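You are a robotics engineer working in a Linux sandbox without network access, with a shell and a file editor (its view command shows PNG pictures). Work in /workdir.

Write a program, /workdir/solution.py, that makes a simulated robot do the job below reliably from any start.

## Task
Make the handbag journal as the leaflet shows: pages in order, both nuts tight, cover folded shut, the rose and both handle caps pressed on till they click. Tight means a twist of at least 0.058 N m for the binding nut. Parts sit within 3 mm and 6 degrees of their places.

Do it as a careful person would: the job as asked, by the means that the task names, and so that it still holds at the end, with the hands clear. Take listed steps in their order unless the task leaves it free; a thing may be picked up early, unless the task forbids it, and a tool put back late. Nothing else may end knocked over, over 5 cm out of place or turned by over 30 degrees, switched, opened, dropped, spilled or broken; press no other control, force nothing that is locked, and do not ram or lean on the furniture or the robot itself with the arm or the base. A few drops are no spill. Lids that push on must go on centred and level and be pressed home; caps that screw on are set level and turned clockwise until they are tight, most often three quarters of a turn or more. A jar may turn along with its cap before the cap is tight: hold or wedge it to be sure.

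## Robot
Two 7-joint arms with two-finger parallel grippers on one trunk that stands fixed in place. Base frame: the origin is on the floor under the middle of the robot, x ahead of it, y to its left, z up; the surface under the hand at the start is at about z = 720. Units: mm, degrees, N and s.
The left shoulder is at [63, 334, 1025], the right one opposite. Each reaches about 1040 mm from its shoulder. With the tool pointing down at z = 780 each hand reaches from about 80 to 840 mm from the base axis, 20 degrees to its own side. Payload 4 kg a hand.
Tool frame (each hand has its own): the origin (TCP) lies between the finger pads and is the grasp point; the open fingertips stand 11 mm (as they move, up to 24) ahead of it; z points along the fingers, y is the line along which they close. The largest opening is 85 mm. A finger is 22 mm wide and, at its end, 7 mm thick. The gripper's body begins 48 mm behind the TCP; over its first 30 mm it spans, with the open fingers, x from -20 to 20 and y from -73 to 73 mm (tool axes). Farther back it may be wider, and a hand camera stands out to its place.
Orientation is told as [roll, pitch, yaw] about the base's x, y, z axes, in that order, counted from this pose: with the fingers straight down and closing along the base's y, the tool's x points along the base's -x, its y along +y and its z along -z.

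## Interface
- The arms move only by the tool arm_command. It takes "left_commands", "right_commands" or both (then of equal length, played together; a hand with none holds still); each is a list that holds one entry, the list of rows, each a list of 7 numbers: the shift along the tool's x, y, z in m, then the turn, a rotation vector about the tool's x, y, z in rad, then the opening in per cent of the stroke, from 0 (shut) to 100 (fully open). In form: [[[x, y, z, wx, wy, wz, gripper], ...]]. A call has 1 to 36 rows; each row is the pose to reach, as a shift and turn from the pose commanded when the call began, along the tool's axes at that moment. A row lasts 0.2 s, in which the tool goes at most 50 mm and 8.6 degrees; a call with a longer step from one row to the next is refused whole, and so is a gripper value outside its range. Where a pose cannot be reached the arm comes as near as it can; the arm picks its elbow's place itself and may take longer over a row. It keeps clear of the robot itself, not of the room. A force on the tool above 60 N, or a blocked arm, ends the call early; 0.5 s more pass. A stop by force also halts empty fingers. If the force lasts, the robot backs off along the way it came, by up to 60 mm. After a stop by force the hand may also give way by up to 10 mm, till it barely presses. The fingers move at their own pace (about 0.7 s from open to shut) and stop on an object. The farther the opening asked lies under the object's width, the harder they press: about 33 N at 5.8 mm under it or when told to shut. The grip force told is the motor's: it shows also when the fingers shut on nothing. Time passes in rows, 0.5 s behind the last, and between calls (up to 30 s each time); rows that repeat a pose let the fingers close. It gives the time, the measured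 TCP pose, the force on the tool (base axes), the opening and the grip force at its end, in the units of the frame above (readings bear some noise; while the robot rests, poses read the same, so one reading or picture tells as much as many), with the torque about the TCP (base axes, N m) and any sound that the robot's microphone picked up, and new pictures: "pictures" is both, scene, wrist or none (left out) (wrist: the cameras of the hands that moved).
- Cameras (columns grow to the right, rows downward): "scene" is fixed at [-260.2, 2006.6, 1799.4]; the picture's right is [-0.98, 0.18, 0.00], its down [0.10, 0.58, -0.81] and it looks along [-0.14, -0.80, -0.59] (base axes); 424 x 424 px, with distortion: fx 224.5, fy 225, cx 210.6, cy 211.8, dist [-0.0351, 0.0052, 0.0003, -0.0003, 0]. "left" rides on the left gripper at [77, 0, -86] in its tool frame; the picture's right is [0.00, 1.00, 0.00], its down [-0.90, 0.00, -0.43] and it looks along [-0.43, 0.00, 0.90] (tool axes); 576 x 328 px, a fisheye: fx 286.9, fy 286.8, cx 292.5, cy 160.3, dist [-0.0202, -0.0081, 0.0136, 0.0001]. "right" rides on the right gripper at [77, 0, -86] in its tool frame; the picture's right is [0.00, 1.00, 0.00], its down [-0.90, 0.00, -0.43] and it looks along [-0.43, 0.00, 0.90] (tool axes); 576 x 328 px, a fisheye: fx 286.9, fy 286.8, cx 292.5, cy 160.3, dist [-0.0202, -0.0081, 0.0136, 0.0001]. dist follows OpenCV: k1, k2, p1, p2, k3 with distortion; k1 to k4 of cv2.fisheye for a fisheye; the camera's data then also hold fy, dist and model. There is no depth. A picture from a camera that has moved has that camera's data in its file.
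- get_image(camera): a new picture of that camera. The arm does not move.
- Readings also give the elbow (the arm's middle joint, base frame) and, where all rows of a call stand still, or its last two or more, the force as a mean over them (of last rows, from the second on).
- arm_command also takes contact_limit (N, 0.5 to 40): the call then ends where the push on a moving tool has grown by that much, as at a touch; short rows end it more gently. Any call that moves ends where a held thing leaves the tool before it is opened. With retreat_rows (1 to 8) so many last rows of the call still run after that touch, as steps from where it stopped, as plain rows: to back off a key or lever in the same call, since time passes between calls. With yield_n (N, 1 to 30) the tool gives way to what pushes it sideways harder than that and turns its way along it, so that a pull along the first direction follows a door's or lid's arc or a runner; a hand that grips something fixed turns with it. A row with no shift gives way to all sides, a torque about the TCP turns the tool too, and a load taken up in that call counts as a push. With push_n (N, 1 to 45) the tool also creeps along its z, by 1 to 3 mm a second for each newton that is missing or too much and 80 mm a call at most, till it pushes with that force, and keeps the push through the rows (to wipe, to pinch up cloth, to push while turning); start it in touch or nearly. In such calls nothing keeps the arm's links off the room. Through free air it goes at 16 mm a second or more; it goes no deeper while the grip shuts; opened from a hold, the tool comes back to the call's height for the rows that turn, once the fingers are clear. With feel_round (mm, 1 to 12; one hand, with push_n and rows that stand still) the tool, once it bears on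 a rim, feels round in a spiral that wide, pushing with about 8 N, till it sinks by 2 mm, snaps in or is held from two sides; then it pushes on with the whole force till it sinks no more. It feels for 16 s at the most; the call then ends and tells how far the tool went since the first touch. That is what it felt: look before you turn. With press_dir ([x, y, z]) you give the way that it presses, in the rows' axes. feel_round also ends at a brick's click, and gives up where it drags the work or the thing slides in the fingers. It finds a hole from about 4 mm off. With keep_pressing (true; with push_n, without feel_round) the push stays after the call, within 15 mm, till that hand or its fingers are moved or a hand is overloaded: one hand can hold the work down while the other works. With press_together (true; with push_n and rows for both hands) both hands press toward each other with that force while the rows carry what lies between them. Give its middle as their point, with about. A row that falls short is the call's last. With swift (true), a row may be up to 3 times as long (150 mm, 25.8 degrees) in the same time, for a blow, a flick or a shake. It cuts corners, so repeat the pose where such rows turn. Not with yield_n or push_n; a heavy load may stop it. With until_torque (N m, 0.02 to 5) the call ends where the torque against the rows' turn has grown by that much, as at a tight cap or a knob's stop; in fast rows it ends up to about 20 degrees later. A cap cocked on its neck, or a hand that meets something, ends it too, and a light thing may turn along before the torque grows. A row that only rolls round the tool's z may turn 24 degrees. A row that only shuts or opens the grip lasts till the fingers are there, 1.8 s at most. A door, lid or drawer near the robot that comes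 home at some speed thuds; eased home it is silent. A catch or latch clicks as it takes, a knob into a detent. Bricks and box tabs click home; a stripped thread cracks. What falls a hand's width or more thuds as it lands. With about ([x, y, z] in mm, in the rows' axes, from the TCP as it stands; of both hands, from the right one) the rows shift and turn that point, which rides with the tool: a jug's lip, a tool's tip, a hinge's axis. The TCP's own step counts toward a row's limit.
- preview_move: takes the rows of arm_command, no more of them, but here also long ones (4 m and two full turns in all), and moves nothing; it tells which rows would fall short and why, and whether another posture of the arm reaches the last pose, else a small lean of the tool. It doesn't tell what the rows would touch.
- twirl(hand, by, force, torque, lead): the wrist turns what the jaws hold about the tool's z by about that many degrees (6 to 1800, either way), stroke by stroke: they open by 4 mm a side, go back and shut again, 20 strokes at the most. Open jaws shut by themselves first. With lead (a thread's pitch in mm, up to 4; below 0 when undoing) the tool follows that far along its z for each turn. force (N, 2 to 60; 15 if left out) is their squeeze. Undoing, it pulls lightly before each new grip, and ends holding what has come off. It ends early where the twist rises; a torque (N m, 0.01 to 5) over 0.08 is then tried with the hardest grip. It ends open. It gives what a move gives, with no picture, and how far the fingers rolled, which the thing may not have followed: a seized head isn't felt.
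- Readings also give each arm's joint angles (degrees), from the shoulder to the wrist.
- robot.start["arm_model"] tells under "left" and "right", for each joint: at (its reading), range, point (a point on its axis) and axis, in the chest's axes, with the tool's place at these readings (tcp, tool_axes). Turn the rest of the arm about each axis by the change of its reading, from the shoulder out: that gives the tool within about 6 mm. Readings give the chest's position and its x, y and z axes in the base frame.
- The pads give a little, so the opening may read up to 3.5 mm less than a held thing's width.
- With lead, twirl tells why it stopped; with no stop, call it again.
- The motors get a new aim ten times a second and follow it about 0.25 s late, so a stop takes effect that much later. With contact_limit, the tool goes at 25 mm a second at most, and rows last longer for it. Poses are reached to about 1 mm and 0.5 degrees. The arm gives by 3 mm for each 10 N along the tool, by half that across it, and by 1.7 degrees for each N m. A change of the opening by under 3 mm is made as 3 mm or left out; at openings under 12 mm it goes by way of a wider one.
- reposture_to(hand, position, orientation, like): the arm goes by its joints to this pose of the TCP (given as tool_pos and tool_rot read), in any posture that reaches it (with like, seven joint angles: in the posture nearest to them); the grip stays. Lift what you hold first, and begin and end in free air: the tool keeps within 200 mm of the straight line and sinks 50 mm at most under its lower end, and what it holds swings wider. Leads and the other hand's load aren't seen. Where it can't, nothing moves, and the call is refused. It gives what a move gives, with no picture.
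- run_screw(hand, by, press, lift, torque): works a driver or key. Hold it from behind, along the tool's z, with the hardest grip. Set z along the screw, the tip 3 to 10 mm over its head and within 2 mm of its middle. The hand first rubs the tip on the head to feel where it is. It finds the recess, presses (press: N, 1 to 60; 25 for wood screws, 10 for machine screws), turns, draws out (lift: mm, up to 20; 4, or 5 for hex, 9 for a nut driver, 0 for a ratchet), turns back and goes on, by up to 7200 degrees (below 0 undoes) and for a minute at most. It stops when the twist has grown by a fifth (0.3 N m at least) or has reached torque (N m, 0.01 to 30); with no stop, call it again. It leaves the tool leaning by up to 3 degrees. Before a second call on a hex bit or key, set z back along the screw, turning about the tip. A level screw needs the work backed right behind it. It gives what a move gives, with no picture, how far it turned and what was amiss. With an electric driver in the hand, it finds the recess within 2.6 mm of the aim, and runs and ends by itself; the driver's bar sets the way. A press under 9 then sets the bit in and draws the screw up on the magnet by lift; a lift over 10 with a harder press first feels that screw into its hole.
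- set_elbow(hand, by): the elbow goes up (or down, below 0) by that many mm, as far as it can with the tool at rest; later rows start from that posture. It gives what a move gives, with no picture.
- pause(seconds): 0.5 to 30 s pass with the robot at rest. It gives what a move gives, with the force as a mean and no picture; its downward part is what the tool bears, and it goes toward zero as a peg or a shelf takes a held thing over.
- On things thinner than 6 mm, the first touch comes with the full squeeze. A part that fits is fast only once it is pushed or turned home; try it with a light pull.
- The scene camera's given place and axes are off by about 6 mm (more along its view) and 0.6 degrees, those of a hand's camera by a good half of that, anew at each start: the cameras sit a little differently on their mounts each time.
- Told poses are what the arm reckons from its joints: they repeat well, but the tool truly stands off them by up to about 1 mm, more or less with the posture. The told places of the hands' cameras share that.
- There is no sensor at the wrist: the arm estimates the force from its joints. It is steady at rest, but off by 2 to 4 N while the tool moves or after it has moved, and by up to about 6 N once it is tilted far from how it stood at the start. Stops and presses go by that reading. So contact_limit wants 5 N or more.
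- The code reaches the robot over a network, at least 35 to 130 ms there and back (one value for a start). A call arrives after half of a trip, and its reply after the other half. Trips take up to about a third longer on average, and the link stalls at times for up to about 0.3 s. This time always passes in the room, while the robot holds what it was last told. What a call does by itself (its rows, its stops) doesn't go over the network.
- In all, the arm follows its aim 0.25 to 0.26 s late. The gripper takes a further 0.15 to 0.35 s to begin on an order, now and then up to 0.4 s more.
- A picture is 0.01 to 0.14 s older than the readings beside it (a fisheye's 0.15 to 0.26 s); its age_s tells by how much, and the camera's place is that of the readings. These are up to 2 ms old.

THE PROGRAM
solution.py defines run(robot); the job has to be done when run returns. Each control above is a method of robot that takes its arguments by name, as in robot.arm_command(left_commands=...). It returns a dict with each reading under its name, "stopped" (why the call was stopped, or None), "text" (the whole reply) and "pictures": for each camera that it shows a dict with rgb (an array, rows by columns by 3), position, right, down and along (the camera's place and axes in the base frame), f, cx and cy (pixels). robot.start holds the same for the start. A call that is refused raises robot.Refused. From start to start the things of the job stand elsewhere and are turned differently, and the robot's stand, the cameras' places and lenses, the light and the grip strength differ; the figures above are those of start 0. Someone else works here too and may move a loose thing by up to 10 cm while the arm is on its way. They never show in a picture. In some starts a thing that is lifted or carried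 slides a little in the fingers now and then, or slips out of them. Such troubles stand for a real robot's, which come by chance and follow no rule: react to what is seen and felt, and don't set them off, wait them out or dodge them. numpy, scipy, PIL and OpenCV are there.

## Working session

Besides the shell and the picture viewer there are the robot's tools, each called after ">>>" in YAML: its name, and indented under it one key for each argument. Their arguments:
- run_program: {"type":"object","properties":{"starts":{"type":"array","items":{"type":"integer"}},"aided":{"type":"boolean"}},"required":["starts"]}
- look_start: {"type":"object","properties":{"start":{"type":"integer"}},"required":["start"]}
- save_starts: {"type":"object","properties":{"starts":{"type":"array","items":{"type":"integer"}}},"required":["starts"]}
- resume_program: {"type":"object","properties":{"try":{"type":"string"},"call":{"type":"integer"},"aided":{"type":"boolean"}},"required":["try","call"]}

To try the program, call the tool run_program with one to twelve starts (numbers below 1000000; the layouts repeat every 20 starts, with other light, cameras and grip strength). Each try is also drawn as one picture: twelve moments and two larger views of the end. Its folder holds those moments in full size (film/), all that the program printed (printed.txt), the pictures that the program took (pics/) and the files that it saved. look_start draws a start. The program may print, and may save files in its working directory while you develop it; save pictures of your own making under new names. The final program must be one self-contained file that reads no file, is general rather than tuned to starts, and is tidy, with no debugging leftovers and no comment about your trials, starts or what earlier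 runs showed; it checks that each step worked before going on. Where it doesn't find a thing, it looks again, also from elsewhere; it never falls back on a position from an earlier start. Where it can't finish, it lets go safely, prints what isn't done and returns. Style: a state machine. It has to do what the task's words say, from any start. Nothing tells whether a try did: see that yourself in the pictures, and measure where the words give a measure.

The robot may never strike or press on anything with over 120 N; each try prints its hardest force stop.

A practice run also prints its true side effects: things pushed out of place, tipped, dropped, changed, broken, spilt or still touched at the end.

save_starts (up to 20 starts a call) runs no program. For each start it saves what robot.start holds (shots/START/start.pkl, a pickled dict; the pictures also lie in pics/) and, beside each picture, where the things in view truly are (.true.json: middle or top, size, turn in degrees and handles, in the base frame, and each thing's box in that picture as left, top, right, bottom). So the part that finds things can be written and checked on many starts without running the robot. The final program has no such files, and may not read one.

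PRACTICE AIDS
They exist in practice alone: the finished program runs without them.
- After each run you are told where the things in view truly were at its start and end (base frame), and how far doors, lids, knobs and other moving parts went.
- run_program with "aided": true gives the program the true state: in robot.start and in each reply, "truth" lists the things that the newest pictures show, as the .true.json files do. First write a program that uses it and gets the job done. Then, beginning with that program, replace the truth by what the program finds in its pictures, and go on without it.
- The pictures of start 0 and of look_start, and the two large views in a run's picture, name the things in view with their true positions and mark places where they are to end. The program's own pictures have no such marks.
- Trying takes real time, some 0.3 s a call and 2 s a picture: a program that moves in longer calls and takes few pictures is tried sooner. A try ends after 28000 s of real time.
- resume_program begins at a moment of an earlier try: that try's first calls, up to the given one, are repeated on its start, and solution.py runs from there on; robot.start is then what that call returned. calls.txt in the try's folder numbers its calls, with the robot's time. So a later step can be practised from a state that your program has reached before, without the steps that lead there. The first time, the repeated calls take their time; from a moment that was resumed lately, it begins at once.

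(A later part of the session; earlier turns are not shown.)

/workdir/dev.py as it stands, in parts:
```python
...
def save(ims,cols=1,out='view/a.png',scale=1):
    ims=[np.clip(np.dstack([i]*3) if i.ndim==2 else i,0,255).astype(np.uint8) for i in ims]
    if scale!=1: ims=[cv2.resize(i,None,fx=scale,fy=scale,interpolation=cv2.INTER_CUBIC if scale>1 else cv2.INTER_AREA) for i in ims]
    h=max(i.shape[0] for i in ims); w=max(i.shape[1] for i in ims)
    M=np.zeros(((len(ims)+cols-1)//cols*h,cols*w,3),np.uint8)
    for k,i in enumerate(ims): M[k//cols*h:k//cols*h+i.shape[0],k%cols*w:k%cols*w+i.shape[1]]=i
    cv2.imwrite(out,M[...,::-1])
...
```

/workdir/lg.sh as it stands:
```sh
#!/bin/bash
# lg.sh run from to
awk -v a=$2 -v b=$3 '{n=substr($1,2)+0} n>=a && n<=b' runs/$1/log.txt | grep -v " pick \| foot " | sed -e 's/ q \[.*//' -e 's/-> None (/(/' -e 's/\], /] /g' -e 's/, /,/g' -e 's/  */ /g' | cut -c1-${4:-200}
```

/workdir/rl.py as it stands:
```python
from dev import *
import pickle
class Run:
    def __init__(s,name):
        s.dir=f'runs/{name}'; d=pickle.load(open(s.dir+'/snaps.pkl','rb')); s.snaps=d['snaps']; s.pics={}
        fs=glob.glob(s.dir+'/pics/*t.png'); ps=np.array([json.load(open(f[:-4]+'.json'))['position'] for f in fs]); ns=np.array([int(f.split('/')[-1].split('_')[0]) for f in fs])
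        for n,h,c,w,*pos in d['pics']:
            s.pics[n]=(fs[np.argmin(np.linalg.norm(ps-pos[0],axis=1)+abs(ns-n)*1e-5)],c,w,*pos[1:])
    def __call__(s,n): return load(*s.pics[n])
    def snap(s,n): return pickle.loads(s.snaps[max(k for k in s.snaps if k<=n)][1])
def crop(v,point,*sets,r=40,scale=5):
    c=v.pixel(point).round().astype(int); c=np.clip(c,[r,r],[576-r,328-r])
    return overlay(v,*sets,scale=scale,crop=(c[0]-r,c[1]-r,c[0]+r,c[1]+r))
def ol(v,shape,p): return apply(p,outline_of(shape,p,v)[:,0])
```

View /workdir/view/a.png

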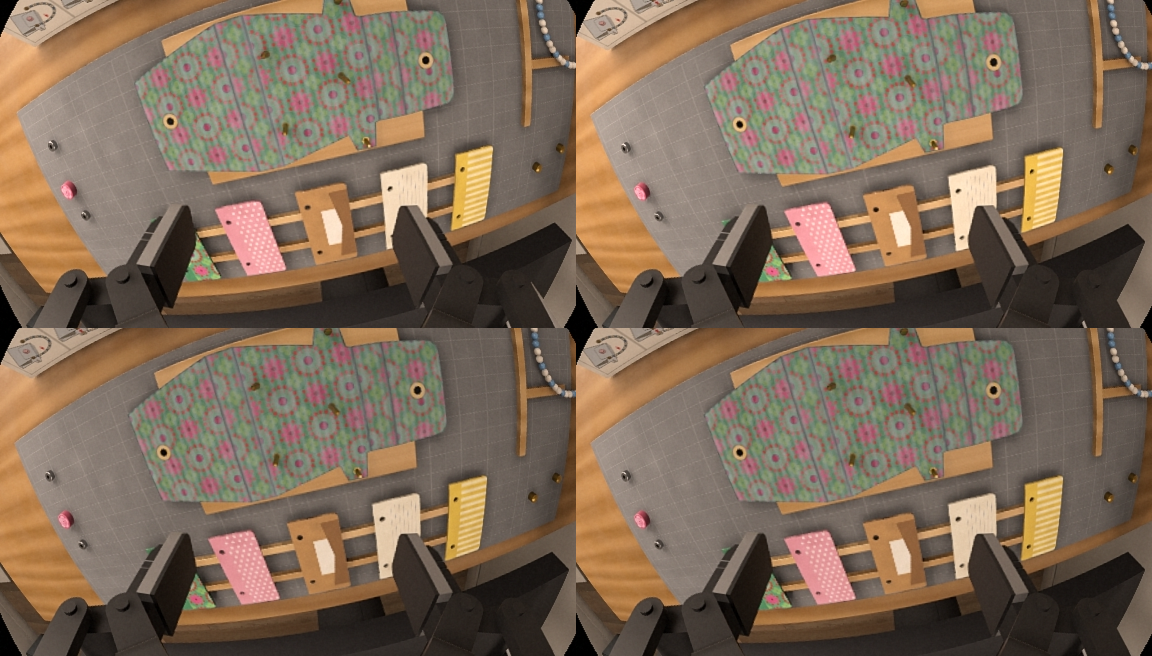

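```bash
cd /workdir && ./lg.sh 028_start42 98 135 330 | grep -v "touch\|grip\|fit_cover" | awk '!/spot_pages/ || ++k%3==1' | head -24; echo; ./lg.sh 028_start41 105 135 200 | grep -v "spot_pages"
```

```text
[98 217s] fit_page V98 ([545.2,-89.0,738.7] 90.3,0.0) -> ([545.2,-89.2,739.0] 90.0,0.9)
[98 217s] == STACK_PAGES real 263
[101 221s] fit_page V101 ([380.1,-270.4,737.9] 90.6,1.3) -> ([380.6,-272.5,737.9] 90.2,0.6)
[106 229s] DROP 0.8 6 ([544.2,-142.4,794.3] 90.2,5.7)
[109 232s] XX Trouble dropped on purpose
[111 234s] == STACK_PAGES real 280
[112 236s] spot_pages V112 -> [[2.46,([382.2,-178.9,739.9] 90.0,0.8),[215.19,198.17,168.12]]]
[113 243s] spot_pages V113 -> [[2.61,([379.1,-178.1,737.5] 90.3,1.9),[224.2,206.5,175.24]] [2.58,([378.5,5.7,737.7] 90.2,1.5),[233.72,159.05,166.1]] [2.22,([377.9,98.3,736.2] 90.4,0.8),[101.22,163.64,116.24]]]
[114 250s] spot_pages V114 -> [[2.59,([379.7,-179.7,738.7] 90.2,0.6),[236.31,217.76,184.99]] [2.56,([378.6,4.9,737.0] 90.2,0.5),[244.27,164.41,171.88]]]
[115 257s] spot_pages V115 -> [[2.36,([381.3,5.6,739.2] 90.3,0.8),[239.49,162.9,170.25]] [2.16,([374.6,-180.2,732.0] 89.5,2.3),[222.1,204.67,173.05]]]
[116 264s] spot_pages V116 -> [[2.6,([380.0,-178.5,738.2] 90.5,1.3),[227.34,209.74,178.24]] [2.53,([379.2,5.1,738.0] 90.2,0.4),[237.38,161.15,168.52]] [2.19,([379.0,97.3,737.4] 90.3,0.5),[97.73,161.32,112.8]]]
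[117 271s] spot_pages V117 -> []
[118 277s] spot_pages V118 -> [[2.18,([380.2,-176.8,732.2] 90.4,3.5),[239.69,221.03,187.5]]]
[119 286s] spot_pages V119 -> [[2.25,([381.1,6.9,737.6] 90.1,0.8),[208.95,139.94,146.25]]]
[120 291s] spot_pages V120 -> [[2.51,([378.7,6.5,737.3] 90.2,0.8),[221.42,148.63,155.59]] [2.29,([378.5,98.7,737.8] 90.4,0.9),[97.36,155.36,111.1]]]
[120 291s] XX Trouble the pages were not found
[120 291s] == STACK_PAGES real 392
[121 299s] spot_pages V121 -> [[2.43,([381.6,-178.8,739.3] 90.2,0.3),[228.26,210.22,177.72]] [1.93,([544.8,-88.4,737.8] 90.3,1.3),[175.23,130.18,78.74]]]
[122 306s] spot_pages V122 -> [[2.53,([378.9,5.3,738.3] 90.1,0.8),[228.54,155.25,162.01]] [2.18,([378.5,97.8,737.3] 90.2,0.0),[98.59,159.68,113.33]]]
[123 313s] spot_pages V123 -> [[2.57,([379.6,-179.5,738.7] 90.2,0.9),[217.8,200.78,170.65]] [2.53,([378.6,5.3,737.4] 90.2,0.5),[225.51,151.89,158.9]]]
[124 320s] spot_pages V124 -> [[2.32,([382.5,4.9,740.8] 90.2,1.1),[254.88,176.31,184.33]]]
[126 328s] fit_page V126 ([379.6,-179.5,738.7] 90.2,0.9) -> ([380.4,-179.9,737.7] 90.2,0.3)
[132 338s] likeliest ['V132'] -> ([544.7,-89.3,783.0] 90.2,0.0)
[132 338s] fit_page V132 ([544.7,-89.3,783.0] 90.2,0.0) -> ([544.7,-89.2,783.1] 90.7,0.3)

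[106 248s] left grip 52.0 ([565.3,142.3,819.0] -0.3,173.9) w 52.6 F [1.1,-1.2,0.7]
[106 248s] XX Trouble dropped on purpose
[110 255s] left touch ([396.9,10.2,751.9] -0.5,179.7) -> False ([396.4,10.3,751.5] -0.7,179.5) w 52.6 F [0.4,0.5,0.5]
[111 256s] left grip 58.6 ([396.4,10.4,751.5] -0.7,179.5) w 58.3 F [0.3,0.5,0.6]
[112 257s] == STACK_PAGES real 356
[123 299s] fit_page V123 ([598.6,122.8,736.7] 72.9,0.4) -> ([599.1,122.3,738.5] 72.7,0.4)
[125 302s] left touch ([560.9,134.2,762.6] -17.3,180.0) ([560.9,134.2,753.6] -17.3,180.0) -> False ([561.7,134.2,755.1] -17.2,179.7) w 66.2 F [0.5,-0.5,4.2]
[126 304s] left grip 52.0 ([562.9,134.9,757.5] -17.1,179.6) w 53.3 F [1.1,1.9,9.1]
[129 307s] likeliest ['V129'] -> ([605.0,192.9,771.5] 89.9,15.8)
[129 307s] fit_page V129 ([605.0,192.9,771.5] 89.9,15.8) -> None
[129 307s] XX Trouble the yellow page has slid in the fingers
[133 314s] left touch ([562.9,134.9,757.5] -17.1,179.6) -> False ([563.5,134.5,757.9] -17.0,179.4) w 52.6 F [-0.1,-1.5,2.5]
[134 315s] left grip 58.6 ([563.4,134.7,757.6] -17.0,179.4) w 58.3 F [0.2,-1.3,0.9]
[135 316s] == STACK_PAGES real 456
```

```bash
cd /workdir && cat > t.py <<'E'
from rl import *
def near(r,n): return min(r.pics,key=lambda k:abs(k-n))
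a=Run('028_start40');b=Run('028_start41');c=Run('028_start42')
print([k for k in a.pics if 196<k<214],[k for k in b.pics if 110<k<136],[k for k in c.pics if 108<k<135])
save([a(near(a,n)).rgb for n in(199,206)]+[b(near(b,n)).rgb for n in(113,131)]+[c(near(c,n)).rgb for n in(112,121)],2)
E
python3 t.py
```

```text
[199, 201, 207, 210, 211, 212, 213] [114, 116, 118, 119, 120, 121, 123, 129] [112, 113, 114, 115, 116, 117, 118, 119, 120, 121, 122, 123, 124, 126, 132]
```

```bash
cd /workdir && wc -l src/*.py && cat mk.sh
```

```text
  139 src/a_geom.py
   48 src/b_kit.py
  155 src/c_view.py
  138 src/d_cover.py
  183 src/e1_edges.py
  157 src/e2_parts.py
  108 src/e3_handle.py
  286 src/f_arm.py
  441 src/g_bench.py
  335 src/h_job.py
 1990 total
#!/bin/bash
cat "$@" > solution.py
```

```bash
cd /workdir && cat src/a_geom.py src/b_kit.py src/c_view.py
```

```text
"""Assembles the handbag journal with two arms and their hand cameras.

Units are mm, degrees and N. A pose is a 4 x 4 matrix in the base frame.
"""
from collections import Counter
from enum import Enum

import cv2
import numpy as np
from scipy import ndimage
from scipy.optimize import least_squares, linear_sum_assignment
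from scipy.spatial.transform import Rotation

# ---------------------------------------------------------------- geometry

UP = np.array([0.0, 0.0, 1.0])
TOOL_DOWN = np.diag([-1.0, 1.0, -1.0])


def vec(*values):
    return np.array(values, float)


def norm(v):
    return float(np.linalg.norm(v))


def unit(v):
    return np.asarray(v, float) / (np.linalg.norm(v, axis=-1, keepdims=True) + 1e-12)


def wrap(angle, period=360.0):
    return (angle + period / 2) % period - period / 2


def turn(rotvec):
    return Rotation.from_rotvec(rotvec, degrees=True).as_matrix()


def rotvec_of(matrix):
    return Rotation.from_matrix(matrix[:3, :3]).as_rotvec(degrees=True)


def heading(v):
    return float(np.degrees(np.arctan2(v[1], v[0])))


def toward(angle):
    return vec(np.cos(np.radians(angle)), np.sin(np.radians(angle)), 0)


def pose(position, rotation=np.eye(3)):
    matrix = np.eye(4)
    matrix[:3, :3], matrix[:3, 3] = rotation, position
    return matrix


def flat(position, yaw=0.0):
    return pose(position, turn(UP * yaw))


def inverse(matrix):
    return np.linalg.inv(matrix)


def apply(matrix, points):
    return np.asarray(points, float) @ matrix[:3, :3].T + matrix[:3, 3]


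def moved(matrix, shift):
    return pose(matrix[:3, 3] + shift, matrix[:3, :3])


def pivoted(matrix, point, rotvec):
    return pose(point, turn(rotvec)) @ moved(matrix, -point)


def raised(matrix, by):
    return moved(matrix, UP * by)


def at_height(matrix, z):
    return raised(matrix, z - matrix[2, 3])


def yaw_of(matrix):
    return heading(matrix[:3, 0])


def tilt_of(matrix):
    return float(np.degrees(np.arccos(np.clip(matrix[2, 2], -1, 1))))


def levelled(matrix):
    return flat(matrix[:3, 3], yaw_of(matrix))


def gap(a, b):
    """Distance and angle between two poses."""
    return norm(a[:3, 3] - b[:3, 3]), norm(rotvec_of(inverse(a) @ b))


def swing(a, b):
    """Rotation vector of the shortest turn from direction a to direction b."""
    axis = np.cross(a, b)
    return unit(axis) * np.degrees(np.arctan2(norm(axis), np.dot(a, b)))


def tool(yaw, lean=(0, 0, 0)):
    """Tool orientation: pointing down, turned by yaw, then leant by a rotation vector."""
    return turn(lean) @ turn(UP * yaw) @ TOOL_DOWN


def yaw_and_lean(matrix):
    lean = swing(-UP, matrix[:3, 2])
    return yaw_of(turn(-lean) @ matrix[:3, :3] @ TOOL_DOWN), lean


def plane_grid(x0, x1, y0, y1, step, z=0.0):
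    x, y = np.meshgrid(np.arange(x0, x1 + step / 2, step), np.arange(y0, y1 + step / 2, step),
                       indexing="ij")
    return np.stack([x, y, np.full(x.shape, float(z))], -1)


def inside(polygon, points):
    """Which points lie within a polygon in the x-y plane."""
    x, y = points[..., 0], points[..., 1]
    result = np.zeros(x.shape, bool)
    for (ax, ay), (bx, by) in zip(polygon, np.roll(polygon, 1, 0)):
        if ay != by:
            result ^= ((ay > y) != (by > y)) & (x < ax + (y - ay) * (bx - ax) / (by - ay))
    return result


def finger_reach(width):
    """How far the fingertips stand ahead of the TCP; the fingers swing as they close."""
    return 24.3 - 57.15 * (1 - np.sqrt(1 - (width / 114.3 - 0.094) ** 2))


# ---------------------------------------------------------------- the kit

TABLE_Z = 720.0
BOARD_Z = TABLE_Z + 6
BLOCK_Z = BOARD_Z + 8
BLOCK_SIZE = (231.0, 160.0)
CARD = 1.6

# The cover's frame: origin on top of the back panel's middle, x toward the front panel.
SPINE_HINGE, SPINE_WIDTH, FRONT_LENGTH = 51.0, 26.0, 98.0
STRIP_HINGE, STRIP_WIDTH, FLAP_LENGTH = -51.0, 28.0, 58.0
HALF_OUTLINE = [(175, 50.5), (77, 76.5), (51, 76.5), (-18, 59), (-23.5, 76.5), (-43.5, 76.5),
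                (-46, 51), (-79, 50), (-130, 47), (-137, 39)]
COVER_OUTLINE = np.array(HALF_OUTLINE + [(x, -y) for x, y in HALF_OUTLINE[::-1]], float)
FRONT_EYELET, FLAP_EYELET = 149.6, -107.6
CLASP_POST, CLASP_HEIGHT = vec(-22, 0, 0), 35.5
BINDING_POSTS, BINDING_HEIGHT = (vec(39, 35, 0), vec(39, -35, 0)), 22.5
EAR_PINS, PIN_HEIGHT = (vec(-34, 68, 0), vec(-34, -68, 0)), 15.0
EYELETS = (vec(FRONT_EYELET, 0, 0), vec(FLAP_EYELET, 0, 0))
POST_POINTS = [post + UP * z for posts, height in (([CLASP_POST], CLASP_HEIGHT), (BINDING_POSTS, BINDING_HEIGHT),
                                                   (EAR_PINS, PIN_HEIGHT))
               for post in posts for z in np.linspace(0, height + 3, 4)]
SEAT_ON_BLOCK = -17.0

# The print: a lattice of rings and daisies, laid out afresh on each panel (from x, to x, a ring).
PRINT_PITCH = 31.0
PRINT_PANELS = ((-137, -79, (-109.7, 11.15)), (-79, -51, (-51.0, 42.2)), (-51, 51, (-42.0, 46.9)),
                (51, 77, (77.0, 16.6)), (77, 175, (82.9, 47.6)))

# A page's frame: origin on top of its middle, x toward the holes.
PAGE_COLOURS = {"kraft": (215, 170, 112), "yellow": (229, 200, 90), "green": (128, 201, 154),
                "cream": (246, 242, 223), "pink": (251, 199, 212)}
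PAGE_ORDER = ("kraft", "yellow", "green", "cream", "pink")
PAGE_WIDTH, PAGE_LENGTH, PAGE_THICK = 54.0, 112.0, 3.0
PAGE_HOLES, PAGE_HOLE_RADIUS = (vec(18, 35, 0), vec(18, -35, 0)), 3.1
PAGE_SEAT = 21.0
PAGE_Z = BLOCK_Z + PAGE_THICK

# The handle's frame: origin midway between its eyelets' centres, x away from its arc.
HANDLE_RADIUS, HANDLE_LEG, EYELET_THICK = 68.0, 30.0, 6.0
BEAD_RADIUS, BEAD_PITCH = 4.5, 9.2
HANDLE_APEX = vec(-HANDLE_RADIUS - HANDLE_LEG, 0, 0)
HANDLE_SEAT = flat((EAR_PINS[0][0], 0, EYELET_THICK / 2))

# Heights of a part's foot over the back panel.
NUT_LOOSE, NUT_TIGHT, ROSE_HOME, CAP_HOME = 19.0, 15.0, 28.3, 6.0
NUT_PITCH = 0.8

# ---------------------------------------------------------------- pictures

CAMERA_MOUNT = pose((77, 0, -86), turn((0, -25.5, 0)) @ turn(UP * 90))


class View:
    """One picture of a hand camera, with its fisheye model and the hand's pose and opening.

    The correction is the mount's error: a shift and a turn in the camera's axes,
    and the focal length's error in per cent.
    """

    def __init__(self, picture, hand, width, correction):
        self.picture, self.hand, self.width = picture, hand, width
        self.rgb = np.asarray(picture["rgb"], np.float32)
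        self.centre = vec(picture["cx"], picture["cy"])
        self.dist = np.asarray(picture["dist"], float)
        self.correct(correction)

    def correct(self, correction):
        self.frame = self.hand @ CAMERA_MOUNT @ pose(correction[:3], turn(correction[3:6]))
        self.position = self.frame[:3, 3]
        self.focal = vec(self.picture["f"], self.picture["fy"]) * (1 + correction[6] / 100)

    def _stretch(self, angle):
        return np.polyval([*self.dist[::-1], 1.0], angle * angle)

    def pixel(self, points):
        q = (np.asarray(points, float) - self.position) @ self.frame[:3, :3]
        radius = np.hypot(q[..., 0], q[..., 1]) + 1e-9
        angle = np.minimum(np.arctan2(radius, q[..., 2]), 1.5)
        return q[..., :2] * (angle * self._stretch(angle) / radius)[..., None] * self.focal + self.centre

    def ray(self, pixels):
        m = (np.asarray(pixels, float) - self.centre) / self.focal
        radius = np.linalg.norm(m, axis=-1) + 1e-9
        angle = radius
        for _ in range(5):
            angle = radius / self._stretch(angle)
        q = np.concatenate([m * (np.sin(angle) / radius)[..., None], np.cos(angle)[..., None]], -1)
        return q @ self.frame[:3, :3].T

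    def on_plane(self, pixels, point, normal=UP):
        rays = self.ray(pixels)
        return self.position + rays * (np.dot(point - self.position, normal) / (rays @ normal))[..., None]

    def free(self):
        """The pixels that neither the hand's own fingers nor the lens's rim cover."""
        if not hasattr(self, "_free"):
            rows, columns = self.rgb.shape[:2]
            mask = np.zeros((rows, columns), np.uint8)
            cv2.circle(mask, tuple(int(c) for c in self.centre), 305, 1, -1)
            mask[:2], mask[-8:], mask[:, :2], mask[:, -2:] = 0, 0, 0, 0
            half, tip = self.width / 2, finger_reach(self.width)
            for side in (1, -1):
                pad = [(x, side * y, z) for x in (-13, 13) for y, z in
                       ((half - 1.5, tip + 2), (half + 10, tip + 2), (half + 20, tip - 20),
                        (half - 1.5, tip - 42))]
                link = [(x, side * y, z) for x in (-18, 18) for y, z in
                        ((half + 2, tip - 32), (half + 32, tip - 30), (72, -62), (8, -62))]
                for corners in (pad, link):
                    hull = cv2.convexHull(self.pixel(apply(self.hand, corners)).round().astype(np.int32))
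                    cv2.fillConvexPoly(mask, hull, 0)
            self._free = mask
        return self._free

    def overhead(self, z, step, reach=1.1):
        """The level plane at a height as the picture shows it: its points, colours and what is in sight."""
        radius = step * round(reach * (self.position[2] - z) / step)
        grid = plane_grid(-radius, radius, -radius, radius, step, z) + self.position * [1, 1, 0]
        return (grid, *self.sample(grid))

    def read(self, pixels):
        """The colours at a 2-D array of pixels, and which of them show the room."""
        columns, rows = np.float32(pixels[..., 0]), np.float32(pixels[..., 1])
        colours = cv2.remap(self.rgb, columns, rows, cv2.INTER_CUBIC, borderMode=cv2.BORDER_REPLICATE)
        return np.maximum(colours, 0), cv2.remap(self.free(), columns, rows, cv2.INTER_NEAREST) > 0

    def sample(self, points):
        return self.read(self.pixel(points))


def blur(image, sigma):
    return cv2.GaussianBlur(np.asarray(image, np.float32), (0, 0), sigma)


def redness(colours):
    return (colours[..., 0] - colours[..., 1]) / (colours.sum(-1) + 60)


def warmth(colours):
    return (colours[..., 0] - colours[..., 2]) / (colours.sum(-1) + 60)


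def detail(image, seen, fine, broad):
    """An image less its surroundings, of which only the parts in sight count."""
    weight = seen.astype(np.float32)
    return (blur(image, fine) - blur(image * weight, broad) / (blur(weight, broad) + 1e-3)) * weight


def correlate(image, template):
    return cv2.filter2D(np.float32(image), -1, np.float32(template), borderType=cv2.BORDER_CONSTANT)


def best_match(image, grid, template, turns, excused=None):
    """The pose on an image's grid at which a square template matches best, and its score."""
    size, best = template.shape[0], (None, -np.inf)
    for angle in turns:
        turned = cv2.warpAffine(template, cv2.getRotationMatrix2D((size // 2, size // 2), angle, 1),
                                (size, size))
        score = correlate(image, turned)
        if excused is not None:
            score /= 1 - correlate(excused, abs(turned))
        if score.max() > best[1]:
            best = flat(grid[np.unravel_index(score.argmax(), score.shape)], angle), float(score.max())
    return best


def peaks(score, spacing, least):
    """The cells at which a map has its local maxima, the highest first."""
    cells = np.argwhere((score == ndimage.maximum_filter(score, 2 * spacing + 1)) & (score > least))
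    return sorted(map(tuple, cells), key=lambda cell: -score[cell])


def vertex(before, peak, after):
    """Offset of a parabola's peak from the middle of three samples."""
    return np.clip(0.5 * (before - after) / (before + after - 2 * peak - 1e-9), -0.6, 0.6)


def mark_errors(marks, placed):
    """By how many pixels marks (view, places on a thing, pixels) miss with the thing at a pose."""
    return np.concatenate([(view.pixel(apply(placed, places)) - pixels).ravel() for view, places, pixels in marks])


def adjust(start, errors, sigma):
    """The pose near start that makes errors(pose) least; sigma (shift, turn) holds it near."""
    sigma = np.asarray(sigma, float)
    free = sigma > 0

    def candidate(x):
        step = np.zeros(6)
        step[free] = x
        return pose(start[:3, 3] + step[:3], turn(step[3:]) @ start[:3, :3])

    def residuals(x):
        e = errors(candidate(x)) / 0.5
        return np.concatenate([e / (1 + e * e / 4) ** 0.25, x / sigma[free]])

    return candidate(least_squares(residuals, np.zeros(free.sum()), method="lm", max_nfev=120).x)


ON_LEVEL = (30, 30, 0, 0, 0, 30)
ANY_WAY = (30, 30, 10, 8, 8, 30)
```

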